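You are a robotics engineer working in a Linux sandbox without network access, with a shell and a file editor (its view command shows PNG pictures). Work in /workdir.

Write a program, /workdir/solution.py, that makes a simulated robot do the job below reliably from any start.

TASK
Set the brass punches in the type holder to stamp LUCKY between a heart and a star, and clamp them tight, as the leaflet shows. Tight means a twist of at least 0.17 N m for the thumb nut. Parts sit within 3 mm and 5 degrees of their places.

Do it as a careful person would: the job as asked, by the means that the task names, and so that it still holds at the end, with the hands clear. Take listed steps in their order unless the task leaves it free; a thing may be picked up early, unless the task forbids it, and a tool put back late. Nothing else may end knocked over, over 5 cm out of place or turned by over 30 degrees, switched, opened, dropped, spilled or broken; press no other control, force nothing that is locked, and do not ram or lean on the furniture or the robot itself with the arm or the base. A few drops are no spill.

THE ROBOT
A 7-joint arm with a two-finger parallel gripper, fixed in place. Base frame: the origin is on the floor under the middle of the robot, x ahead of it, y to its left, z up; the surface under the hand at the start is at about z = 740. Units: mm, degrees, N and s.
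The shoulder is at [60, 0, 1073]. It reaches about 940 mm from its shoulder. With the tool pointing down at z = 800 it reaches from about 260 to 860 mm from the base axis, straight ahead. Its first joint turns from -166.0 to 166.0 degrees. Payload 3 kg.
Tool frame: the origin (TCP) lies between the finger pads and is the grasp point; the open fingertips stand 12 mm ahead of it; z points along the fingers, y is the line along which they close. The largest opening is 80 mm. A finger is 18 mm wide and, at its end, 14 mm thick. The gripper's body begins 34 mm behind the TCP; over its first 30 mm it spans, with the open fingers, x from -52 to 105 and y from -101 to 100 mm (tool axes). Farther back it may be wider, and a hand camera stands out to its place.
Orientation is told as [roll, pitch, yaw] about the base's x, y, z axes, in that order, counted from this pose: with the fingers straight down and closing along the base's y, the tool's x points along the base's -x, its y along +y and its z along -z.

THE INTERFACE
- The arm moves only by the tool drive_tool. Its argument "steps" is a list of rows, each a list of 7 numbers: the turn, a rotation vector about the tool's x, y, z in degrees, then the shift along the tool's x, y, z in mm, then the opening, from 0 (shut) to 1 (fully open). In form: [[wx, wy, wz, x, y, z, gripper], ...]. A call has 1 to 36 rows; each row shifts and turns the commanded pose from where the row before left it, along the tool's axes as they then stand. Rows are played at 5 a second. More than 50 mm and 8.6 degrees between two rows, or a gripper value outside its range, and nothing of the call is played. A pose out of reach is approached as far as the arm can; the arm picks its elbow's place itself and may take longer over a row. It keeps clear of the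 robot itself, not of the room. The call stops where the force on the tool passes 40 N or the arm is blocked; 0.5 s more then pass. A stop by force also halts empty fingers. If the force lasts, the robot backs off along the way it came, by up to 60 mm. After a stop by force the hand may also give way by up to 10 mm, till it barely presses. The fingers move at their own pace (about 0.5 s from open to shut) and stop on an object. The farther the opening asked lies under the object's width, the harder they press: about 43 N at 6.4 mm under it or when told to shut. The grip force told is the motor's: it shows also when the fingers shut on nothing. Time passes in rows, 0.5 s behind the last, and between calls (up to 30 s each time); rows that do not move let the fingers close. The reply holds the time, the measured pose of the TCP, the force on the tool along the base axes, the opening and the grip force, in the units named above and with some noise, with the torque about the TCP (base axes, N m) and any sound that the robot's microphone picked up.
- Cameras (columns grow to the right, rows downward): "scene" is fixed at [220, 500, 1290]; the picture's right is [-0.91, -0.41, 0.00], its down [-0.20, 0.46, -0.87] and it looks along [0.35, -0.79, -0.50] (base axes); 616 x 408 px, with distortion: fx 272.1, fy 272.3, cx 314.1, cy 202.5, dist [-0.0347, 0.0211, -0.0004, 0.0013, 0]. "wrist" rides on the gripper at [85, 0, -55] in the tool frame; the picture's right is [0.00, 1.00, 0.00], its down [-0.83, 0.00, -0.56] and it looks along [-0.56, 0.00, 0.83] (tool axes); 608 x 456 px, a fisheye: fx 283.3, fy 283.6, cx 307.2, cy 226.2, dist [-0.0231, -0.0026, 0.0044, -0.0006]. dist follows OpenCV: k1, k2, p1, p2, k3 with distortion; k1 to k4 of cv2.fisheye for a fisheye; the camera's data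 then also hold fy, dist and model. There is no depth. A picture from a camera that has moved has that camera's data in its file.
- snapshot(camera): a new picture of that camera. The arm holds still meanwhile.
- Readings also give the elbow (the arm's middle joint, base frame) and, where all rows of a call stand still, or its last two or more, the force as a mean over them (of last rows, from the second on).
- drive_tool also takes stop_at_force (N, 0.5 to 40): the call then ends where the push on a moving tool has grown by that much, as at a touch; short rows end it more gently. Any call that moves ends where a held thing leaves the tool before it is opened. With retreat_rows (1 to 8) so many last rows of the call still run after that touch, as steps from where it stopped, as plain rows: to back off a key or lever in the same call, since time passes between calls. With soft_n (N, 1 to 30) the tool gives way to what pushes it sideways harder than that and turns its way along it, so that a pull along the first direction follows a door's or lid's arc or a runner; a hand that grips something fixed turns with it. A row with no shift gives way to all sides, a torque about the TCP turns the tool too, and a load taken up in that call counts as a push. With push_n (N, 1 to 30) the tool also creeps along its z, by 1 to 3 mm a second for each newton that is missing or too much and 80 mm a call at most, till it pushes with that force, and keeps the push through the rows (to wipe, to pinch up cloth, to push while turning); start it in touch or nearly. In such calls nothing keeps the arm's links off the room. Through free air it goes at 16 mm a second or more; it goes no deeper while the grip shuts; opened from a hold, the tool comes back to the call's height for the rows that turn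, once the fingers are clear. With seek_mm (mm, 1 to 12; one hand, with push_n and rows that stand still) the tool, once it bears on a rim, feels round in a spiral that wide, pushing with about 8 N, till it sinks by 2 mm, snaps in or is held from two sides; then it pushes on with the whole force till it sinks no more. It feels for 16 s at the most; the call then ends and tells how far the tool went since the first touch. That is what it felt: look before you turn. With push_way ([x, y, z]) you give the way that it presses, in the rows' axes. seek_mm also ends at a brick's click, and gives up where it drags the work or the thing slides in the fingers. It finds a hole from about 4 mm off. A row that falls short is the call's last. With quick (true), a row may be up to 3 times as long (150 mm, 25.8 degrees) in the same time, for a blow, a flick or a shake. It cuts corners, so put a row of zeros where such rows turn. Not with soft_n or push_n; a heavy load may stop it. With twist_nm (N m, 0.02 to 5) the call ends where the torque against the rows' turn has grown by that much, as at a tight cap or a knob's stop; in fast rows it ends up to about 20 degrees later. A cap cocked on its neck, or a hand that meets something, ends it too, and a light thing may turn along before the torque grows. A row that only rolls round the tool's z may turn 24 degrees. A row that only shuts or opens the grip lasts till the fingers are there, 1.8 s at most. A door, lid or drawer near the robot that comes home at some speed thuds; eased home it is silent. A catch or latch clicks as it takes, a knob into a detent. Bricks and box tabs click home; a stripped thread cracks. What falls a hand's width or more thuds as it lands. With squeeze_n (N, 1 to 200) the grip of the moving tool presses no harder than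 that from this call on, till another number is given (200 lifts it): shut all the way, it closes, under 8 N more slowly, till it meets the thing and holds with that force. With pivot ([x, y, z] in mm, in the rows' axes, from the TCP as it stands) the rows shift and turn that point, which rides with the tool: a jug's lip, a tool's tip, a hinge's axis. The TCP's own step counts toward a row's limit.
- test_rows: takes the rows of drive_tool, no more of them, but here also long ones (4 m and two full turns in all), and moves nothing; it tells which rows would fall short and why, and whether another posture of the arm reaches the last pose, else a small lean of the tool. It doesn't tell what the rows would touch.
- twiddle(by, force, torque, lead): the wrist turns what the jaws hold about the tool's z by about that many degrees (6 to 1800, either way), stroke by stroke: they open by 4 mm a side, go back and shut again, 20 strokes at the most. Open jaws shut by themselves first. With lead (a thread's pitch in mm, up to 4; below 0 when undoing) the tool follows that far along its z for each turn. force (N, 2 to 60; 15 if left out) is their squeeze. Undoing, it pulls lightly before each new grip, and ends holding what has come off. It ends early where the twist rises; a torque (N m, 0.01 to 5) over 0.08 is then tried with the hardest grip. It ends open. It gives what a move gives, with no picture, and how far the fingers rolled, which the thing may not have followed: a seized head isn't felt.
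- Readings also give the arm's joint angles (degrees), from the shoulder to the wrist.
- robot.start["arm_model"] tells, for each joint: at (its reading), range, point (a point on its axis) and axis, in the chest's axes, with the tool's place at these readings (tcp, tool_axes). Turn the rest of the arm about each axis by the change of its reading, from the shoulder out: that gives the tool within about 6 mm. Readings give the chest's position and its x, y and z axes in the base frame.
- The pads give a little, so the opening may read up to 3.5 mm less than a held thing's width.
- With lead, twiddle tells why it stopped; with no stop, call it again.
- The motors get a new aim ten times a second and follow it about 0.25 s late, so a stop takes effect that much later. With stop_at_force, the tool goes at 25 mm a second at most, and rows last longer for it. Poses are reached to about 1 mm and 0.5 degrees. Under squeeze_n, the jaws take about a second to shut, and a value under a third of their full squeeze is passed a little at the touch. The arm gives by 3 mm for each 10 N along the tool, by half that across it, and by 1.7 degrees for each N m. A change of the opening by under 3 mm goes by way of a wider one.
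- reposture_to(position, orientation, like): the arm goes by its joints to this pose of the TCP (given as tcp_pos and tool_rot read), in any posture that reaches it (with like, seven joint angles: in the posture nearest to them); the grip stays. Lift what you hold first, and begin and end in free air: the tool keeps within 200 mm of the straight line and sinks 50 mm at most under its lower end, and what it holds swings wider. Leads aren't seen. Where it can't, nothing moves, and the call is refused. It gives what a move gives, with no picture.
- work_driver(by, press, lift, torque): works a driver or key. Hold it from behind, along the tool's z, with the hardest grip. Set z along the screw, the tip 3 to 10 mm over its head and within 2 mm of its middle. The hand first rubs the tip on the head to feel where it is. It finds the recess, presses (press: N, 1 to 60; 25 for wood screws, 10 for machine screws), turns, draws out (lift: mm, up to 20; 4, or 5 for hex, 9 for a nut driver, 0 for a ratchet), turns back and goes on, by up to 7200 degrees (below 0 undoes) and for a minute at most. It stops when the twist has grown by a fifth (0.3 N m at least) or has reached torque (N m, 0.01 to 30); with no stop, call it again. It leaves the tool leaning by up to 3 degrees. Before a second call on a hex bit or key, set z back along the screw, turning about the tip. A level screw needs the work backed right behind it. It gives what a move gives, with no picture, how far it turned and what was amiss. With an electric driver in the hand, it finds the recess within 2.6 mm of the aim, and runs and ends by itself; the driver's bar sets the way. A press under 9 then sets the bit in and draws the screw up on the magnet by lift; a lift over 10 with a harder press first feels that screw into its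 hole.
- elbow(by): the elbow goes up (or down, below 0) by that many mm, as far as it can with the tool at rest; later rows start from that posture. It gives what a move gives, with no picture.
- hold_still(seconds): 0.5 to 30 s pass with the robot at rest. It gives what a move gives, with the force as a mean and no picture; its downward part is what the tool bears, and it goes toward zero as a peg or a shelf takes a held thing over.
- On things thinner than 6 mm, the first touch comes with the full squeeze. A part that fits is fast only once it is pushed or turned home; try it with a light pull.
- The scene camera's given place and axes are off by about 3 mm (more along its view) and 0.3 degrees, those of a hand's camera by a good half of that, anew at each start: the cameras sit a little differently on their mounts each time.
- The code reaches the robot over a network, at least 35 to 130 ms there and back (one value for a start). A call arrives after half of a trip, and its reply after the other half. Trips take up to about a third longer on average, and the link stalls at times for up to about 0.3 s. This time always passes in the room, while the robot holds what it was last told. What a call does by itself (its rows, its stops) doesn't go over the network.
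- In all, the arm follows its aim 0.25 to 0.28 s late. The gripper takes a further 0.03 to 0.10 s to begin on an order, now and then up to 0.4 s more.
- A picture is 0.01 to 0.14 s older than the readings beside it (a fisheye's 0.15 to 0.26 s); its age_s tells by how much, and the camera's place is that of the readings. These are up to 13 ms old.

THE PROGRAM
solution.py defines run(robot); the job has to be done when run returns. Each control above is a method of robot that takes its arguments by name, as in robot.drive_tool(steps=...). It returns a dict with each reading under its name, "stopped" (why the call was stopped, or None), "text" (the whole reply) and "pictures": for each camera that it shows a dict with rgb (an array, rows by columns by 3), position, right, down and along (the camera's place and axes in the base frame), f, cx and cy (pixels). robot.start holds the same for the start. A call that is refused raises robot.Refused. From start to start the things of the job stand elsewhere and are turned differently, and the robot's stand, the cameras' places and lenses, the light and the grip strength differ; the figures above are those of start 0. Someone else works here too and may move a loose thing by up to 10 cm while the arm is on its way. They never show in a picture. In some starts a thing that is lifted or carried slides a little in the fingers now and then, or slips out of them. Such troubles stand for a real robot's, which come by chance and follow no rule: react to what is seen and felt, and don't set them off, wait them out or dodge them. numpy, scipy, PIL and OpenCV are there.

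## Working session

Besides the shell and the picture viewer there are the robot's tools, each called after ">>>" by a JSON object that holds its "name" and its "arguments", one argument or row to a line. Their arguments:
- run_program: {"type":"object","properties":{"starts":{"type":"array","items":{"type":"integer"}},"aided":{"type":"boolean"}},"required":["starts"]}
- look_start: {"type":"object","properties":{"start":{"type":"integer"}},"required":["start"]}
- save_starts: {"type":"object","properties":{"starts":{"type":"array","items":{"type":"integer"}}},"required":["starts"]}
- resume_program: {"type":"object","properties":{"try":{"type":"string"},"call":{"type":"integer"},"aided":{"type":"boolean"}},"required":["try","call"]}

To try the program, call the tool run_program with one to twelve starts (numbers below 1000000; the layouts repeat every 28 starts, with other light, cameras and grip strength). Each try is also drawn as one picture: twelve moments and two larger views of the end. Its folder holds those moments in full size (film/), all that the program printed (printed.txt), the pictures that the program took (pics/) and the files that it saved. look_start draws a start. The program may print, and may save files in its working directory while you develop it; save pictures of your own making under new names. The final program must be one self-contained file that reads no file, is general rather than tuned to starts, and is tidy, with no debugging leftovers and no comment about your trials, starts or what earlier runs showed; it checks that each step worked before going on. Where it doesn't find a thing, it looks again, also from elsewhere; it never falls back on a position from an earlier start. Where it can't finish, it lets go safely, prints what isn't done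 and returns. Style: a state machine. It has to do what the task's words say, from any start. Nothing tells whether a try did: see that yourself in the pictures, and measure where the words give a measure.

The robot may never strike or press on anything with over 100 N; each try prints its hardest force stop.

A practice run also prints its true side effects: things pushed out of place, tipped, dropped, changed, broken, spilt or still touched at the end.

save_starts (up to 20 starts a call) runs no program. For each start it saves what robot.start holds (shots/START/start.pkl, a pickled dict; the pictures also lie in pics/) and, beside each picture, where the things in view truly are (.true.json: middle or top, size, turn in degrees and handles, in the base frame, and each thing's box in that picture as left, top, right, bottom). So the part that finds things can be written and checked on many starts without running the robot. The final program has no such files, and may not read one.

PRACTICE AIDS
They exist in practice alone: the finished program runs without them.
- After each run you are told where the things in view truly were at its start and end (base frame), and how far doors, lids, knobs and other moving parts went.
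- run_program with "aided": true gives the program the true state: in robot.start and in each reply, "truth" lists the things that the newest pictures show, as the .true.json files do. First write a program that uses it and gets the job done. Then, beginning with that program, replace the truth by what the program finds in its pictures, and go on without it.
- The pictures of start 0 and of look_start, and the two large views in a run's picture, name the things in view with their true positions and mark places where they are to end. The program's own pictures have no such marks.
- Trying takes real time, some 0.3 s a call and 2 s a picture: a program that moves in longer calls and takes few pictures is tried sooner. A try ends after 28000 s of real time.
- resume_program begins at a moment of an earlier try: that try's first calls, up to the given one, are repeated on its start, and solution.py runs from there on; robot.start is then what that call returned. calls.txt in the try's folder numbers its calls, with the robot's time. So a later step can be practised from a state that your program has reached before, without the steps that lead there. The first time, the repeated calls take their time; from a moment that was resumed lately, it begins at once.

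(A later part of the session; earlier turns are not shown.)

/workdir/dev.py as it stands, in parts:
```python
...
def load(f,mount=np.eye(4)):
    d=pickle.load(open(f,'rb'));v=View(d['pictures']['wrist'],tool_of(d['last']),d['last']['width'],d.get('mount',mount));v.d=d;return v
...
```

```bash
cd /workdir && cat src/c_models.py
```

```text
# ---------------------------------------------------------------- edge models
# A model gives the edges that show from an eye (in the part's frame): points,
# tangents, the side on which the picture's channel is higher, and that channel.

Edges = namedtuple("Edges", "points tangents sides channel")


def join(parts):
    return Edges(*(np.concatenate(column) for column in zip(*parts)))


def select(edges, keep):
    return Edges(*(column[keep] for column in edges))


def line(start, end, side, channel, spacing):
    start, end = np.array(start, float), np.array(end, float)
    count = max(1, int(np.linalg.norm(end - start) / spacing) - 1)
    points = np.linspace(start, end, count + 2)[1:-1]
    return Edges(points, np.tile(unit(end - start), (count, 1)),
                 np.tile(np.array(side, float), (count, 1)), np.full(count, channel))


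def circle(radius, z, outward, channel, count):
    angles = np.linspace(0, 2 * np.pi, count, endpoint=False)
    spokes = np.column_stack([np.cos(angles), np.sin(angles), np.zeros(count)])
    return Edges(radius * spokes + [0, 0, z], np.cross([0, 0, 1], spokes), outward * spokes,
                 np.full(count, channel))


def silhouette(boxes, eye, channel, spacing, margin):
    """The outline of a union of boxes against whatever lies behind it."""
    parts = []
    for box, axis in product(np.array(boxes, float), range(3)):
        others = [(axis + 1) % 3, (axis + 2) % 3]
        for corner in product((0, 1), repeat=2):
            ends = box.copy()
            ends[:, others] = box[corner, others]
            parts.append(line(*ends, box.mean(0) - ends.mean(0), channel, spacing))
    edges = join(parts)
    inward = unit(np.cross(edges.tangents, edges.points - eye))
    inward *= np.sign((inward * edges.sides).sum(1, keepdims=True))
    free = np.isinf(ray_entry(eye, edges.points - 0.02 * inward, boxes))
    free &= np.isinf(ray_entry(eye, edges.points - margin * inward, boxes))
    return select(edges._replace(sides=inward), free)


def holder_edges(_eye):
    parts = [((-100, 22), (100, 22), (0, -1)), ((-POCKET_END, -17.5), (POCKET_END, -17.5), (0, 1))]
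    for s in (-1, 1):
        parts += [((100 * s, -22), (100 * s, 22), (-s, 0)), ((58 * s, -22), (100 * s, -22), (0, 1)),
                  ((POCKET_END * s, -POCKET_SIDE), (POCKET_END * s, POCKET_SIDE), (s, 0)),
                  ((-POCKET_END, POCKET_SIDE * s), (POCKET_END, POCKET_SIDE * s), (0, s))]
    return join([line((*a, HOLDER_TOP), (*b, HOLDER_TOP), (*side, 0), GREY, 3.0) for a, b, side in parts])


KEEPER_BOXES = [((-95, -16.5, 0), (95, -10.5, 5)), ((-95, 10.5, 0), (95, 16.5, 5)),
                ((-95, -10.5, 0), (-57.8, 10.5, 5)), ((57.8, -10.5, 0), (95, 10.5, 5))]


def keeper_edges(eye):
    edges = silhouette(KEEPER_BOXES, eye, BLUE, 1.0, 1.0)
    crosswise = abs(edges.tangents[:, 0]) < 0.5
    in_shade = (abs(edges.points) < [60, 11, 4.9]).all(1)
    return select(edges, ~in_shade & (crosswise | (np.arange(len(crosswise)) % 4 == 0)))


def nut_edges(eye):
    radius = NUT_WIDTH / 2
    top, foot = (circle(radius, z, -1, YELLOW, 72) for z in (NUT_HEIGHT, NUT_COLLAR))
    facing = ((eye - top.points) * top.sides).sum(1) < 0
    parts = [select(top, ~facing), select(foot, facing), circle(3.3, NUT_HEIGHT, 1, GREY, 24)]
    if facing.any():
        flank = unit(np.cross([0, 0, 1], eye))
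        parts += [line(side + [0, 0, NUT_COLLAR], side + [0, 0, NUT_HEIGHT], -unit(side), YELLOW, 1.5)
                  for side in (radius * flank, -radius * flank)]
    return join(parts)


GLYPH_DOTS, GLYPH_HALF = 20, 10


@lru_cache(maxsize=None)
def glyph_mask(glyph):
    """The glyph on a square of GLYPH_DOTS dots a millimetre, rows along y."""
    def dots(points):
        return np.round((np.array(points) + GLYPH_HALF) * GLYPH_DOTS).astype(np.int32)

    mask = np.zeros((2 * GLYPH_HALF * GLYPH_DOTS + 1,) * 2, np.uint8)
    if glyph == "star":
        t = np.radians(np.arange(10) * 36)
        radii = np.tile([7.2, 2.95], 5)
        cv2.fillPoly(mask, [dots(np.column_stack([radii * np.sin(t), radii * np.cos(t) - 0.55]))], 1)
    elif glyph == "heart":
        t = np.linspace(0, 2 * np.pi, 80)
        height = 13 * np.cos(t) - 5 * np.cos(2 * t) - 2 * np.cos(3 * t) - np.cos(4 * t)
        cv2.fillPoly(mask, [dots(np.column_stack([6.5 * np.sin(t) ** 3, 0.44 * height + 1.05]))], 1)
    else:
        cv2.polylines(mask, [dots(s) for s in LETTERS[glyph]], False, 1, int(STROKE_WIDTH * GLYPH_DOTS))
    return mask


@lru_cache(maxsize=None)
def glyph_outline(glyph):
    contour = max(cv2.findContours(glyph_mask(glyph), cv2.RETR_EXTERNAL, cv2.CHAIN_APPROX_NONE)[0], key=len)
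    points = np.column_stack([contour[:, 0] / GLYPH_DOTS - GLYPH_HALF, np.zeros(len(contour))])
    ahead, behind = unit(np.roll(points, -12, 0) - points), unit(points - np.roll(points, 12, 0))
    tangents = unit(ahead + behind)
    inward = np.cross([0, 0, np.sign(cv2.contourArea(contour, oriented=True))], tangents)
    smooth = ((ahead * behind).sum(1) > 0.7) & (np.arange(len(points)) % 12 == 0)
    return select(Edges(points, tangents, inward, np.full(len(points), GREY)), smooth)


PUNCH_BOXES = [((-7.8, -12.8, 0.6), (7.8, 12.8, SHOULDER_Z)), ((-7.8, -9.4, SHOULDER_Z), (7.8, 9.4, FACE_Z))]
FACE_HALF = (7.3, 8.9)


def glyph_model(glyph):
    def glyph_edges(eye):
        outline = glyph_outline(glyph)
        flank_shows = ((eye - outline.points) * outline.sides).sum(1) < 0
        lift = np.outer(np.where(flank_shows, FACE_Z, GLYPH_Z), [0, 0, 1])
        return outline._replace(points=outline.points + lift)
    return glyph_edges


def punch_model(glyph):
    def punch_edges(eye):
        body = silhouette(PUNCH_BOXES, eye, YELLOW, 1.2, 1.0)
        if eye[2] < FACE_Z:
            return body
        parts = [select(body, body.points[:, 2] < FACE_Z - 0.01), glyph_model(glyph)(eye)]
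        x, y = FACE_HALF
        for s in (-1, 1):
            if s * eye[0] > x + 0.12 * eye[2]:
                parts.append(line((s * x, -y, FACE_Z), (s * x, y, FACE_Z), (s, 0, 0), YELLOW, 1.2))
            if s * eye[1] > y + 0.12 * eye[2]:
                parts.append(line((-x, s * y, FACE_Z), (x, s * y, FACE_Z), (0, s, 0), YELLOW, 1.2))
        return join(parts)
    return punch_edges


def model_of(part):
    return punch_model(part) if part in GLYPHS else keeper_edges if part == "keeper" else nut_edges


# ---------------------------------------------------------------- fitting models to pictures

def edge_normals(view, edges, frame):
    """The edges' pixels, and their normals toward the higher side."""
    pixels, ahead, aside = (view.project(carry(frame, edges.points + 0.2 * step))
                            for step in (0, edges.tangents, edges.sides))
    normals = unit((ahead - pixels)[:, ::-1] * [1, -1])
    return pixels, normals * np.sign((normals * (aside - pixels)).sum(1, keepdims=True))


def shown_edges(view, model, frame):
    edges = model(carry(inverse(frame), view.eye))
    return select(edges, view.shows(carry(frame, edges.points)))


class EdgeMatch:
    """For each edge point of a model, the steepest step within some pixels of it."""

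    def __init__(self, view, model, frame, reach):
        self.view, self.edges = view, shown_edges(view, model, frame)
        pixels, self.normals = edge_normals(view, self.edges, frame)
        offsets = np.arange(-reach - 2, reach + 2.1, 0.25)
        profiles = view.sample(pixels[:, None] + offsets[:, None] * self.normals[:, None],
                               self.edges.channel[:, None])
        slopes = 4 * gaussian_filter1d(profiles, 2.5, axis=1, order=1)
        crests = slopes * (slopes == maximum_filter(slopes, (1, 3)))
        top = (crests * (1 - 0.5 * abs(offsets) / reach))[:, 8:-8].argmax(1) + 8
        before, peak, after = (slopes[np.arange(len(top)), top + i] for i in (-1, 0, 1))
        self.found = (peak > 2.5) & (peak >= before) & (peak >= after)
        between = np.clip((after - before) / np.maximum(2 * peak - before - after, 1e-6), -1, 1) / 8
        self.pixels = pixels + (offsets[top] + between)[:, None] * self.normals

    def misses(self, frame):
        gaps = self.view.project(carry(frame, self.edges.points)) - self.pixels
        return (gaps * self.normals).sum(1) * self.found

    def agrees(self, frame):
        return self.found * np.exp(-(self.misses(frame) / 1.5) ** 2)


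def refine(views, model, guess, spread, reaches=(4, 2.5, 2)):
    """The pose near a guess that fits the pictures, and the share of edges that agree.

    spread tells how far off the guess may be along and about its own axes.
    """
    spread = np.array(spread, float)
    free = np.diag(spread)[spread > 0]
    change = np.zeros(len(free))

    def moved(amounts):
        return guess @ pose(*amounts @ free)

    def misses(amounts, matches):
        frame = moved(amounts)
        return np.concatenate([m.misses(frame) for m in matches] + [amounts])

    for reach in reaches:
        matches = [EdgeMatch(view, model, moved(change), reach) for view in views]
        change = least_squares(misses, change, args=(matches,), loss="cauchy",
                               f_scale=reach / 4, max_nfev=15).x
    agree = np.concatenate([m.agrees(moved(change)) for m in matches])
    return moved(change), agree.sum() / max(len(agree), 40)


def best_guess(view, model, guesses):
    """Of poses that are turned nearly alike, the one whose edges show most clearly."""
    middle = guesses[len(guesses) // 2]
    edges = shown_edges(view, model, middle)
    normals = edge_normals(view, edges, middle)[1]
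    pixels = view.project(np.array([carry(guess, edges.points) for guess in guesses]))
    steps = view.sample(pixels + normals, edges.channel, 1.0) - view.sample(pixels - normals, edges.channel, 1.0)
    return guesses[int(np.tanh(steps / 25).sum(1).argmax())]


def calibrate(views, holder):
    """The holder's pose and the camera's true seat on the wrist, from views all round."""
    def misses(values, matches):
        for view in views:
            view.remount(pose(*values[4:]))
        frame = holder @ pose(*values[:3], yaw=values[3])
        return np.concatenate([m.misses(frame) for m in matches] + [values[4:] * [0.3, 0.3, 0.3, 3, 3, 3]])

    values = np.zeros(10)
    for reach in (8, 4, 2, 1.5):
        misses(values, [])
        frame = holder @ pose(*values[:3], yaw=values[3])
        matches = [EdgeMatch(view, holder_edges, frame, reach) for view in views]
        values = least_squares(misses, values, args=(matches,), loss="soft_l1", f_scale=0.3).x
    misses(values, [])
    frame = holder @ pose(*values[:3], yaw=values[3])
    return frame, pose(*values[4:]), min(m.agrees(frame).mean() for m in matches)
```

```bash
cd /workdir && cat src/d_find.py dev.py t3.py
```

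```text
# ---------------------------------------------------------------- finding things

GOOD_FIT = 0.65


def level(frame, z):
    return pose(*frame[:2, 3], z, yaw=yaw_of(frame))


def holder_guesses(view, around, radius, step):
    """Places that look like a grey plate with a red stripe on a brown board."""
    plan = Plan(view, level(around, ROUGH_TABLE_Z + HOLDER_TOP), radius, radius, step)
    red = ramp(plan.redness - plan.yellowness, 0.08, 0.25)
    brown = ramp(plan.redness, 0.04, 0.09)
    plate, board = oblong(100, 22), oblong(116, 33)
    layers = [(red, 1.0, oblong(57, 3, at_y=-20)), (brown, 1.0, oblong(116, 33, without=plate)),
              (brown, -1.0, oblong(96, 15, at_y=3)), (brown, -0.5, oblong(130, 47, without=board))]
    return plan.match(layers, 140, np.arange(0, 360, 1.5 * step), 0.35, 120)


def find_holder(view, around):
    for guess in holder_guesses(view, around, 300, 2)[:2]:
        found, fit = refine([view], holder_edges, raised(guess, -HOLDER_TOP), (9, 9, 9, 0, 0, 5), (8, 5, 3, 2))
        if fit > GOOD_FIT:
            return found
    return None


def find_leaflet(view, holder):
    """A frame on the leaflet's face whose z points out of the paper."""
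    plan = Plan(view, holder @ pose(y=260, z=2), 330, 150, 1.5)
    light = np.log(plan.rgb.min(-1) + 10)
    steps = np.roll(light, -2, axis=0) - np.roll(light, 2, axis=0)
    usable = cv2.erode(plan.shown.astype(np.uint8), np.ones((7, 7))) > 0
    table = np.median(plan.grey[plan.shown & (carry(inverse(holder), plan.points)[..., 1] < 240)])
    paper = ramp(plan.rgb.min(-1) / table, 0.9, 1.3)
    rim = ramp(steps, 0.1, 0.9) * usable * cv2.blur(paper, (9, 13), anchor=(4, 0))
    for guess in plan.match([(rim, 1.0, oblong(210, 1.5))], 212, np.arange(-12, 12.1, 0.5), 0.15, 200)[:1]:
        return guess @ pose(roll=90 - LEAFLET_LEAN)
    return None


@lru_cache(maxsize=None)
def glyph_kernels(angle, step):
    """The punch's face as a weight, and each glyph on it with mean 0 and spread 1."""
    def turned(image):
        size = 2 * int(12 / step) + 1
        c, s = np.cos(np.radians(angle)), np.sin(np.radians(angle))
        linear = np.array([[c, s], [-s, c]]) * step * GLYPH_DOTS
        shift = GLYPH_HALF * GLYPH_DOTS - linear @ [size // 2, size // 2]
        return cv2.warpAffine(image, np.column_stack([linear, shift]), (size, size),
                              flags=cv2.INTER_LINEAR | cv2.WARP_INVERSE_MAP)

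    ticks = np.linspace(-GLYPH_HALF, GLYPH_HALF, len(glyph_mask("star")))
    face = turned(oblong(7.0, 8.6)(*np.meshgrid(ticks, ticks)).astype(np.float32))
    face /= face.sum()
    kernels = []
    for glyph in GLYPHS:
        shape = turned(cv2.blur(glyph_mask(glyph).astype(np.float32), (31, 31)))
        shape -= (shape * face).sum()
        kernels.append(shape * face / np.sqrt((shape ** 2 * face).sum()))
    return face, kernels


def find_punches(view, around, radius, floor):
    """The upright punches near a place, by glyph: (pose, fit)."""
    plan = Plan(view, level(around, floor + GLYPH_Z - 0.5), radius, radius, 0.8)
    grey = cv2.GaussianBlur(plan.grey, (0, 0), 0.6)
    angles = range(0, 360, 8)
    scores = np.empty((len(angles), len(GLYPHS)) + grey.shape, np.float16)
    for i, angle in enumerate(angles):
        face, kernels = glyph_kernels(angle, plan.step)
        spread = np.sqrt(abs(cv2.filter2D(grey ** 2, -1, face) - cv2.filter2D(grey, -1, face) ** 2) + 50)
        scores[i] = [cv2.filter2D(grey, -1, kernel) / spread for kernel in kernels]
    whole = cv2.erode(plan.shown.astype(np.uint8), np.ones((19, 19)))
    found = {}
    for row, column in plan.peaks(scores.max((0, 1)).astype(float) * whole, 0.68, 13)[:14]:
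        local = scores[..., row, column].astype(float)
        likely = (local == maximum_filter(local, (5, 1), mode="wrap")) & (local > local.max() - 0.1)
        readings = []
        for i, g in sorted(np.argwhere(likely), key=lambda cell: -local[tuple(cell)])[:6]:
            guess = pose(*plan.points[row, column, :2], floor, yaw=yaw_of(plan.frame) + angles[i])
            frame, fit = refine([view], punch_model(GLYPHS[g]), guess, (5, 5, 5, 0, 0, 10), (3, 2))
            readings.append((fit + local[i, g], fit, GLYPHS[g], frame))
        _, fit, glyph, frame = max(readings, key=lambda reading: reading[0])
        if fit > found.get(glyph, (None, GOOD_FIT))[1]:
            found[glyph] = frame, fit
    return found


def find_keeper(view, around, radius, table):
    plan = Plan(view, level(around, table + REST_TOP + KEEPER_HEIGHT), radius + 100, radius + 100, 2)
    blue = ramp(plan.blueness, 0.1, 0.2)
    plate = oblong(95, 16.5, without=oblong(57, 10))
    layers = [(blue, 1.0, plate), (blue, -1.0, oblong(107, 27, without=plate))]
    for guess in plan.match(layers, 112, range(0, 180, 3), 0.3, 100)[:2]:
        found, fit = refine([view], keeper_edges, raised(guess, -KEEPER_HEIGHT), (9, 9, 9, 0, 5, 5), (9, 6, 3, 2))
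        if fit > GOOD_FIT:
            return found
    return None


def find_nuts(view, around, radius, table):
    plan = Plan(view, level(around, table + NUT_HEIGHT), radius, radius, 1)
    gold = ramp(plan.yellowness, 0.1, 0.18)
    light = np.log(plan.grey + 10) * plan.shown
    layers = [(gold, 1.0, ring(4, 11.5)), (gold, -1.0, ring(14, 19)),
              (light, 0.4, ring(4, 8)), (light, -0.4, ring(0, 2.5))]
    fits = [refine([view], nut_edges, raised(guess, -NUT_HEIGHT), (5, 5, 5, 0, 0, 0), (5, 3, 2))
            for guess in plan.match(layers, 20, [0], 0.7, 22)[:8]]
    return [found for found, fit in fits if fit > 0.75 and -15 < found[2, 3] - table < 45]


def brass_spots(view, around, radius, table):
    """Middles of whatever is brass-coloured and about as large as a punch or a nut."""
    plan = Plan(view, level(around, table + 14), radius, radius, 2)
    brass = ramp(plan.yellowness - np.maximum(plan.redness - 0.08, 0), 0.08, 0.14)
    return plan.match([(brass, 1.0, ring(0, 13)), (brass, -0.7, ring(20, 28))], 30, [0], 0.3, 28)


def clutter(view, around, radius, table):
    """Points of coloured things that stand on the grey table."""
    plan = Plan(view, level(around, table + BOARD_TOP), radius, radius, 2)
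    coloured = (plan.redness > 0.07) | (plan.yellowness > 0.11) | (plan.blueness > 0.1)
    return plan.points[cv2.medianBlur(coloured.astype(np.uint8), 3) > 0]

import glob,pickle,sys,time
exec(''.join(open(f).read() for f in sorted(glob.glob('/workdir/src/*.py'))))
np.set_printoptions(precision=2,suppress=True,linewidth=170)
def tool_of(L): return pose(*L['tcp_pos'],*L['tool_rot'])
def load(f,mount=np.eye(4)):
    d=pickle.load(open(f,'rb'));v=View(d['pictures']['wrist'],tool_of(d['last']),d['last']['width'],d.get('mount',mount));v.d=d;return v
def six(T): return np.r_[T[:3,3],Rotation.from_matrix(T[:3,:3]).as_euler('xyz',degrees=True)]
def draw(v,model,T,half=50,zoom=4,label=''):
    m=EdgeMatch(v,model,T,2);px=v.project(carry(T,m.edges.points))
    c=np.round(v.project(carry(T,[0,0,12]))).astype(int)
    M=np.array([[zoom,0,-(c[0]-half)*zoom],[0,zoom,-(c[1]-half)*zoom]],float)
    im=cv2.warpAffine(np.clip(255*(v.rgb/255)**.75,0,255).astype(np.uint8)[...,::-1].copy(),M,(int(2*half*zoom),)*2,flags=cv2.INTER_CUBIC)
    for p,ok in zip(px,m.agrees(T)>.5):
        cv2.circle(im,tuple(np.round((p-c+half)*zoom).astype(int)),1,(0,255,0) if ok else (0,0,255),-1)
    cv2.putText(im,label,(4,16),0,.55,(255,255,0),1)
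    return im
def sheet(ims,n=4,f='pics/a.png'):
    ims=list(ims)
    while len(ims)%n: ims.append(ims[0]*0)
    cv2.imwrite(f,np.vstack([np.hstack(ims[i:i+n]) for i in range(0,len(ims),n)]))
exec(open('dev.py').read())
import json
HX={3:(410,467,-45),11:(570,40,-90),18:(445,431,-45)}
for s in range(28):
    d=pickle.load(open(f'shots/{s}/start.pkl','rb'))
    h=[(*t['centre'][:2],t['yaw']) for c in ('scene','wrist') for t in json.load(open(f'shots/{s}/pics/000_{c}.true.json'))['things'] if t['name']=='type holder'];h=h[0] if h else HX[s]
    o=[];t=time.time()
    for v in (View(d['pictures']['wrist'],tool_of(d),80),View(d['pictures']['scene'])):
        o.append([(int(apart(g,pose(*h[:2]))),int(wrap(yaw_of(g)-h[2]))) for g in holder_guesses(v,np.eye(4),900,4)])
    print(s,o,round(time.time()-t,1))
for s in (9,22,24):
    v=load(f'runs/006_start{s}/over.pkl');t=time.time()
    H=find_holder(v,v.hand);print(six(H),time.time()-t);iH=inverse(H)
    print('leaf',six(iH@find_leaflet(v,H)),time.time()-t)
    k=find_keeper(v,H,400,740);print('keeper',k is not None and six(k),time.time()-t)
    print('nuts',[six(n)[:3] for n in find_nuts(v,H,400,740)],time.time()-t)
    print('brass',[tuple(six(iH@n)[:2].astype(int).tolist()) for n in brass_spots(v,H,400,740)],time.time()-t)
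    v=load(f'runs/006_start{s}/v3.pkl')
    print({g:(six(T)[[0,1,2,5]].round().tolist(),round(float(q),2)) for g,(T,q) in find_punches(v,v.hand,130,744).items()},time.time()-t)
```

```bash
cd /workdir && cat solution.py; ls runs; cat crops.py
```

```text
import numpy as np, cv2, pickle
from scipy.spatial.transform import Rotation as Rot
R0=np.diag([-1.,1,-1])
def rot_of(rpy): return Rot.from_euler('xyz',rpy,degrees=True).as_matrix()@R0
def project(c,P):
    P=np.asarray(P,float)-np.asarray(c['position'])
    x=P@np.asarray(c['right']);y=P@np.asarray(c['down']);z=P@np.asarray(c['along'])
    k=c['dist']
    if c['model']=='fisheye':
        r=np.hypot(x,y)+1e-12;t=np.arctan2(r,z);t2=t*t
        d=t*(1+t2*(k[0]+t2*(k[1]+t2*(k[2]+t2*k[3]))))/r
        u,v=x*d,y*d
    else:
        x=x/z;y=y/z;r2=x*x+y*y;d=1+r2*(k[0]+r2*(k[1]+r2*k[4]))
        u=x*d+2*k[2]*x*y+k[3]*(r2+2*x*x);v=y*d+k[2]*(r2+2*y*y)+2*k[3]*x*y
    return np.stack([c['cx']+c['f']*u,c['cy']+c['fy']*v],-1)
def rays(c,uv):
    uv=np.asarray(uv,float).reshape(-1,1,2)
    K=np.array([[c['f'],0,c['cx']],[0,c['fy'],c['cy']],[0,0,1]])
    d=np.asarray(c['dist'],float)
    n=(cv2.fisheye.undistortPoints(uv,K,d) if c['model']=='fisheye' else cv2.undistortPoints(uv,K,d)).reshape(-1,2)
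    D=n[:,:1]*np.asarray(c['right'])+n[:,1:]*np.asarray(c['down'])+np.asarray(c['along'])
    return D/np.linalg.norm(D,axis=1)[:,None]
def onplane(c,uv,z):
    D=rays(c,uv);p=np.asarray(c['position'])
    return p+D*((z-p[2])/D[:,2])[:,None]
def tri(cs,uvs):
    A=np.zeros((3,3));b=np.zeros(3)
    for c,uv in zip(cs,uvs):
        d=rays(c,uv)[0];M=np.eye(3)-np.outer(d,d);A+=M;b+=M@np.asarray(c['position'])
    return np.linalg.solve(A,b)
def ortho(c,centre,yaw,z,w,h,res,interp=cv2.INTER_CUBIC):
    """columns along direction yaw, rows along yaw-90 (as seen from above)"""
    a=np.radians(yaw);ex=np.array([np.cos(a),np.sin(a),0]);ey=np.array([np.sin(a),-np.cos(a),0])
    nx=int(round(w/res));ny=int(round(h/res))
    X,Y=np.meshgrid((np.arange(nx)-(nx-1)/2)*res,(np.arange(ny)-(ny-1)/2)*res)
    P=np.array([centre[0],centre[1],z])+X[...,None]*ex+Y[...,None]*ey
    uv=project(c,P).astype(np.float32)
    return cv2.remap(c['rgb'],uv[...,0],uv[...,1],interp)
class Arm:
    def __init__(s,robot):
        s.r=robot;s.last=robot.start;s.p=np.array(s.last['tcp_pos'],float);s.R=rot_of(s.last['tool_rot']);s.g=min(1,s.last['width']/80)
    def rows(s,p,R,g,step=45,turn=8):
        p=np.asarray(p,float)
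        rv=Rot.from_matrix(s.R.T@R).as_rotvec(degrees=True)
        n=max(1,int(np.ceil(max(np.linalg.norm(p-s.p)/step,np.linalg.norm(rv)/turn))))
        out=[];Rk=s.R.copy();dR=Rot.from_rotvec(rv/n,degrees=True).as_matrix()
        for i in range(n):
            out.append([*(rv/n),*(Rk.T@(p-s.p)/n),g]);Rk=Rk@dR
        return [[float(x) for x in r] for r in out]
    def go(s,p,R=None,g=None,step=45,turn=8,**k):
        R=s.R if R is None else R;g=s.g if g is None else g
        rows=s.rows(p,R,g,step,turn)
        for i in range(0,len(rows),36):
            s.last=s.r.drive_tool(steps=rows[i:i+36],**k)
            if s.last['stopped']: break
        s.g=g
        s.p=np.array(s.last['tcp_pos'],float);s.R=rot_of(s.last['tool_rot'])
        L=s.last
        print('go',np.round(p,1),'->',L['tcp_pos'],L['tool_rot'],'F',L['force'],'T',L['wrist_torque'],'w',L['width'],L['grip_force'],L['stopped'],L['joint angles'],list(L.get('pictures',{})))
        return s.last
    def snap(s,name,cam='wrist'):
        r=s.r.snapshot(camera=cam)
        pickle.dump(r,open(name+'.pkl','wb'))
        return r
class Arm2(Arm):
    quiet=False
    def show(s,tag=''):
        L=s.last
        print(tag,L['clock'],L['tcp_pos'],L['tool_rot'],'F',L.get('mean force',L['force']),'T',L['wrist_torque'],'w',L['width'],L['grip_force'],(L['stopped'] or '')[:70],[ (k,v) for k,v in L.items() if k not in KNOWN and not k.startswith('stopped in')] or '')
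    def go(s,p,R=None,g=None,step=45,turn=8,tail=0,**k):
        R=s.R if R is None else R;g=s.g if g is None else g
        rows=s.rows(p,R,g,step,turn)+[[0,0,0,0,0,0,g]]*tail
        for i in range(0,len(rows),36):
            s.last=s.r.drive_tool(steps=rows[i:i+36],**k)
            if s.last['stopped']: break
        s.g=g;s.p=np.array(p,float);s.R=R
        if s.last['stopped']: s.sync()
        if not s.quiet: s.show('go '+str(np.round(p,1)))
        return s.last
    def sync(s): s.p=s.pos()
    def pos(s): return np.array(s.last['tcp_pos'],float)
    def still(s,n=1,g=None,**k):
        if g is not None: s.g=g
        s.last=s.r.drive_tool(steps=[[0,0,0,0,0,0,s.g]]*n,**k)
        if not s.quiet: s.show('  still')
    def snap(s,name,cam='wrist'):
        r=s.r.snapshot(camera=cam);r['last']=s.last
        pickle.dump(r,open(name+'.pkl','wb'));return r
KNOWN={'stopped','text','clock','tcp_pos','tool_rot','force','mean force','wrist_torque','width','grip_force','joint angles','elbow','chest position','chest axes','truth','pictures',"joints allow a turn about the tool's z of"}
def fine(a,p,R=None,n=4,tol=.3,step=4,**k):
    R=a.R if R is None else R
    for i in range(n):
        a.p=a.pos();a.R=rot_of(a.last['tool_rot'])
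        a.go(p,R,step=step,**{'soft_n':10,**k})
        if np.linalg.norm((a.pos()-p)*[1,1,.5])<tol: break
def run(robot):
    a=Arm2(robot)
    R=rot_of([0,0,-84]);p=np.array([725.6,-161.5,761.5])
    a.go(p+[0,0,60],R,g=.65)
    fine(a,p+[0,0,15],n=1);fine(a,p,n=1);a.snap('g0')
    a.still(4,g=0,squeeze_n=40)
    a.go(p+[0,0,45],step=10);a.snap('g1')
    R=rot_of([0,0,-89.95]);q=np.array([569.6,40.5,772])
    a.go(q+[0,0,35],R)
    fine(a,q+[0,0,14],n=1);a.snap('g2')
    a.p=a.pos();a.go(q-[0,0,2],step=2,soft_n=2,stop_at_force=6);a.snap('g3')
    a.still(3,g=.55)
    a.p=a.pos();a.go(a.p+[0,0,30],step=10);r=a.snap('g4')
    for i,(p,q) in enumerate((([513.6,222.5,759],[569.6,120.5,792]),([524.6,-219.5,759],[569.6,-39.5,792]))):
        p=np.array(p);q=np.array(q)
        R=rot_of([0,0,0])
        a.go(p+[0,0,60],R,g=.55)
        fine(a,p+[0,0,15],n=1);fine(a,p,n=1)
        a.still(4,g=0,squeeze_n=30)
        a.go(p+[0,0,55],step=10);a.snap(f'n{i}0')
        a.go(q+[0,0,25],R)
        fine(a,q+[0,0,6],n=1);a.snap(f'n{i}1')
        a.p=a.pos();a.go(q-[0,0,8],step=1.5,soft_n=2,stop_at_force=4)
        a.still(3,push_n=5,soft_n=2);a.snap(f'n{i}2')
        for k in range(12 if i==0 else 3):
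            a.last=robot.twiddle(by=360 if i==0 else 1800,force=20,torque=.3,lead=1);a.show('tw')
            if k==0: print(a.last['text'])
            if k==0: a.snap(f'n{i}3')
            if a.last['stopped']: break
        a.p=a.pos();a.R=rot_of(a.last['tool_rot']);a.g=.5
        a.go(a.p+[0,0,30],step=10);r=a.snap(f'n{i}4')
002_start1
004_start0
005_start0
006_start22
006_start24
006_start9
007_start0
008_start0
009_start0
import sys,pickle,cv2,numpy as np
D=sys.argv[1];ims=[]
for n in sys.argv[2:]:
    im=pickle.load(open(f'{D}/{n}.pkl','rb'))['pictures']['wrist']['rgb'][220:400,207:407,::-1]
    im=cv2.resize((255*(im/255.)**.7).astype(np.uint8),None,fx=2.4,fy=2.4,interpolation=cv2.INTER_CUBIC);cv2.putText(im,n,(5,20),0,.7,(0,255,0),2);ims.append(im)
while len(ims)%3: ims.append(ims[0]*0)
cv2.imwrite('pics/a.png',np.vstack([np.hstack(ims[i:i+3]) for i in range(0,len(ims),3)]))
```

View /workdir/start0/pics/000_scene.png

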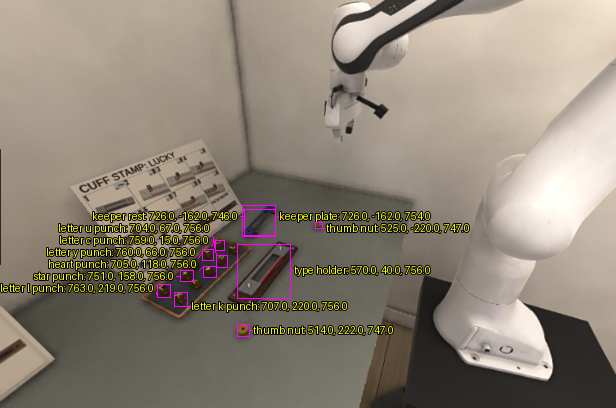

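View /workdir/start0/pics/000_wrist.png

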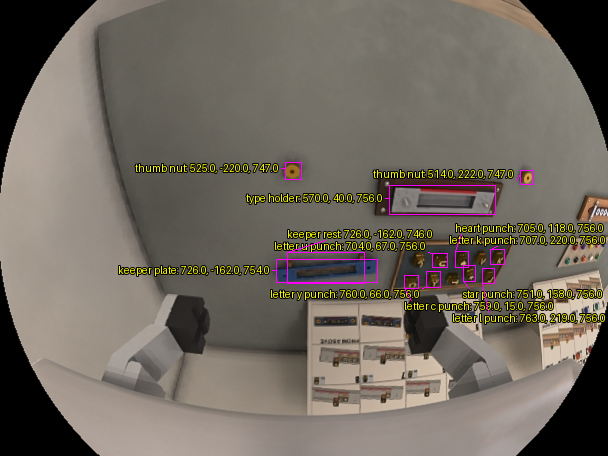

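```bash
cd /workdir && cat survey2.py; python survey2.py 2>&1 | head -70; cat shots/0/pics/000_scene.true.json | head -c 2500; python -c "
import pickle
d=pickle.load(open('shots/0/start.pkl','rb'))
for k,v in d.items():
    if k not in('pictures','text'): print(k,v)
"
```

```text
import json,numpy as np
HX={3:(410,467,-45),11:(570,40,-90),18:(445,431,-45)}
def rect(c,a,x0,x1,y0,y1):
    X,Y=np.meshgrid(np.linspace(x0,x1,19),np.linspace(y0,y1,19));a=np.radians(a)
    return np.stack([c[0]+X*np.cos(a)-Y*np.sin(a),c[1]+X*np.sin(a)+Y*np.cos(a)],-1).reshape(-1,2)
for s in range(28):
    T={}
    for c in ('scene','wrist'):
        for t in json.load(open(f'shots/{s}/pics/000_{c}.true.json'))['things']: T[(t['name'],tuple(t['centre']))]=t
    T=list(T.values());h=[(*t['centre'][:2],t['yaw']) for t in T if t['name']=='type holder'];h=h[0] if h else HX[s]
    a=np.radians(h[2]);R=np.array([[np.cos(a),np.sin(a)],[-np.sin(a),np.cos(a)]]);rel=lambda t:np.round(R@(np.array(t['centre'][:2])-h[:2])).astype(int)
    reach=lambda t:int(np.hypot(t['centre'][0]-60,t['centre'][1]))
    P=[t for t in T if 'punch' in t['name']];out=[]
    for t in P:
        n=t['name'].split()[-2]
        if n in 'jtv': continue
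        F=np.vstack([rect(t['centre'],t['yaw'],-7,11,13.5,27.5),rect(t['centre'],t['yaw'],-7,11,-27.5,-13.5)])
        d=min(np.linalg.norm(F[:,None]-rect(u['centre'],u['yaw'],-8,8,-9.5,9.5)[None],axis=2).min() for u in P if u is not t)
        if d<4 or reach(t)>790 or (rel(t)[1]>182 and abs(np.cos(np.radians(t['yaw']-h[2])))>.8): out.append(f"{n}:gap{d:.0f} r{reach(t)} y{rel(t)[1]}")
    k=[t for t in T if t['name']=='keeper plate'][0]
    print(s,'keeper',rel(k),int(k['yaw']-h[2]),reach(k),'nuts',*[rel(t) for t in T if t['name']=='thumb nut'],'|',', '.join(out))
0 keeper [202 156] 6 685 nuts [-182  -56] [260 -45] | y:gap20 r703 y190, l:gap19 r736 y193
1 keeper [154 165] -6 694 nuts [353  72] [174 -94] | 
2 keeper [173 200] 6 783 nuts [206 -18] [120  74] | l:gap37 r807 y165
3 keeper [216 145] 23 734 nuts [-98  52] [ 62 -78] | star:gap35 r801 y179, l:gap22 r818 y177
4 keeper [207 165] 4 746 nuts [ 51 -88] [192  -2] | star:gap3 r793 y165, l:gap20 r793 y150
5 keeper [255 137] 31 747 nuts [117 -66] [122  79] | 
6 keeper [165 141] 9 723 nuts [187   5] [94 76] | y:gap4 r746 y152, l:gap18 r799 y159
7 keeper [211 168] -7 745 nuts [205 -91] [92 95] | star:gap7 r833 y168, k:gap19 r796 y95, l:gap19 r845 y151
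8 keeper [195 188] -6 768 nuts [329  13] [227  21] | star:gap2 r805 y190, l:gap8 r813 y184
9 keeper [228 170] 3 681 nuts [89 83] [191  -8] | star:gap35 r794 y195, l:gap19 r819 y195
10 keeper [226 192] 1 774 nuts [ 45 146] [217 124] | star:gap18 r798 y148, l:gap19 r817 y144
11 keeper [209  81] 0 614 nuts [ 65 -79] [82 66] | 
12 keeper [269 140] -18 789 nuts [205 -20] [114 125] | star:gap18 r805 y148, y:gap21 r797 y161, c:gap15 r796 y167, l:gap12 r831 y160
13 keeper [233  46] -15 631 nuts [107  97] [257 129] | y:gap1 r755 y158, u:gap1 r720 y118, l:gap2 r797 y151
14 keeper [228 190] -9 781 nuts [233  -1] [181   6] | star:gap19 r798 y187, y:gap20 r778 y190, l:gap20 r813 y186
15 keeper [151 164] -19 674 nuts [ 87 -78] [237  62] | 
16 keeper [100 129] -10 709 nuts [192 -23] [238 -83] | c:gap4 r742 y158, l:gap18 r803 y164
17 keeper [259 105] 13 671 nuts [ 41 -85] [264 -54] | 
18 keeper [244 163] 1 769 nuts [110 192] [168 -24] | y:gap20 r762 y184
19 keeper [196 195] 3 707 nuts [196 -95] [279 -37] | star:gap17 r776 y191, y:gap20 r734 y187, l:gap19 r801 y194
20 keeper [184 167] 2 746 nuts [238  49] [170  -5] | l:gap11 r791 y156, heart:gap4 r707 y95
21 keeper [260 155] 3 753 nuts [183  25] [112 199] | l:gap19 r794 y172
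22 keeper [179 198] 7 713 nuts [166  80] [220  25] | 
23 keeper [242 163] 1 689 nuts [120 106] [186  66] | 
24 keeper [218 162] -4 710 nuts [211  22] [211  86] | 
25 keeper [223 159] -3 693 nuts [126  79] [293  98] | 
26 keeper [213 166] 14 687 nuts [151  82] [201  79] | 
27 keeper [248 144] 12 686 nuts [192 -36] [108 161] | star:gap26 r735 y192
{"time_s": 0.0, "things": [{"name": "star punch", "centre": [751.0, 158.0, 756.0], "size": [16.0, 26.0, 23.0], "yaw": -75.0, "tilt": 0, "foot_top_z": [744.0, 767.0], "box": [180, 270, 193, 281]}, {"name": "letter y punch", "centre": [760.0, 66.0, 756.0], "size": [16.0, 26.0, 23.0], "yaw": 92.0, "tilt": 0, "foot_top_z": [744.0, 767.0], "box": [202, 249, 213, 260]}, {"name": "letter k punch", "centre": [707.0, 220.0, 756.0], "size": [16.0, 26.0, 23.0], "yaw": -91.0, "tilt": 0, "foot_top_z": [744.0, 767.0], "box": [174, 292, 187, 306]}, {"name": "letter c punch", "centre": [759.0, 15.0, 756.0], "size": [16.0, 26.0, 23.0], "yaw": 179.0, "tilt": 0, "foot_top_z": [744.0, 767.0], "box": [215, 240, 224, 250]}, {"name": "letter u punch", "centre": [704.0, 67.0, 756.0], "size": [16.0, 26.0, 23.0], "yaw": -1.0, "tilt": 0, "foot_top_z": [744.0, 767.0], "box": [216, 255, 227, 267]}, {"name": "letter l punch", "centre": [763.0, 219.0, 756.0], "size": [16.0, 26.0, 23.0], "yaw": 89.0, "tilt": 0, "foot_top_z": [744.0, 767.0], "box": [157, 284, 170, 297]}, {"name": "heart punch", "centre": [705.0, 118.0, 756.0], "size": [16.0, 26.0, 23.0], "yaw": -87.0, "tilt": 0, "foot_top_z": [744.0, 767.0], "box": [203, 266, 216, 277]}, {"name": "keeper plate", "centre": [726.0, -162.0, 754.0], "size": [190.0, 33.0, 5.0], "yaw": -84.0, "tilt": 0, "foot_top_z": [752.0, 757.0], "box": [242, 205, 275, 236]}, {"name": "thumb nut", "centre": [514.0, 222.0, 747.0], "size":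 [24.0, 24.0, 14.0], "yaw": -24.0, "tilt": 0, "foot_top_z": [740.0, 754.0], "box": [237, 324, 249, 336]}, {"name": "thumb nut", "centre": [525.0, -220.0, 747.0], "size": [24.0, 24.0, 14.0], "yaw": 124.0, "tilt": 0, "foot_top_z": [740.0, 754.0], "box": [315, 222, 322, 228]}, {"name": "type holder", "centre": [570.0, 40.0, 756.0], "size": [200.0, 44.0, 33.0], "yaw": -90.0, "tilt": 0, "foot_top_z": [740.0, 773.0], "box": [237, 244, 290, 298]}, {"name": "keeper rest", "centre": [726.0, -162.0, 746.0], "size": [142.0, 52.0, 12.0], "yaw": -84.0, "tilt": 0, "foot_top_z": [740.0, 752.0], "box": [244, 209, 275, 235]}]}stopped None
clock 0.0
tcp_pos [443.3, -197.5, 1087.7]
tool_rot [0.0, 0.0, 0.0]
force [0.2, -0.5, 0.8]
wrist_torque [-0.01, 0.02, 0.01]
width 79.9
grip_force 0.1
joint angles [-7.3, -22.1, -18.4, 138.1, -7.7, 63.2, -21.0]
elbow [11.6, -21.9, 1396.3]
chest position [-0.2, 0.1, 1072.9]
chest axes [[1.0, 0.0, 0.0], [0.0, 1.0, 0.0], [0.0, 0.0, 1.0]]
arm_model {'at': [-7.3, -22.14, -18.43, 138.14, -7.66, 63.18, -20.99], 'range': [[-164.0, 164.0], [-99.0, 99.0], [-164.0, 164.0], [6.0, 174.0], [-164.0, 164.0], [-33.0, 179.0], [-209.0, 119.0]], 'point': [[60.0, 0.0, 0.0], [60.0, 0.0, 0.0], [-58.1, 15.1, 292.7], [10.5, -20.0, 322.2], [360.9, -166.1, 221.9], [360.9, -166.1, 221.9], [443.1, -197.6, 114.8]], 'axis': [[0.0, 0.0, 1.0], [0.1271, 0.9919, 0.0], [-0.3738, 0.0479, 0.9263], [0.4111, 0.9038, 0.1192], [0.8332, -0.3195, -0.4513], [0.3581, 0.9337, 0.0002], [0.0, 0.0002, -1.0]], 'slides': [False, False, False, False, False, False, False], 'tcp': [443.1, -197.6, 14.8], 'tool_axes': [[-1.0, -0.0001, 0.0], [-0.0001, 1.0, 0.0002], [0.0, 0.0002, -1.0]]}
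```

```bash
cd /workdir && python crops.py runs/008_start0 g0 g1 g2 g3 g4 g5 && cp pics/a.png pics/b.png && python crops.py runs/009_start0 g1 g2 g4 n00 n01 n04
```

```text
(no output)
```

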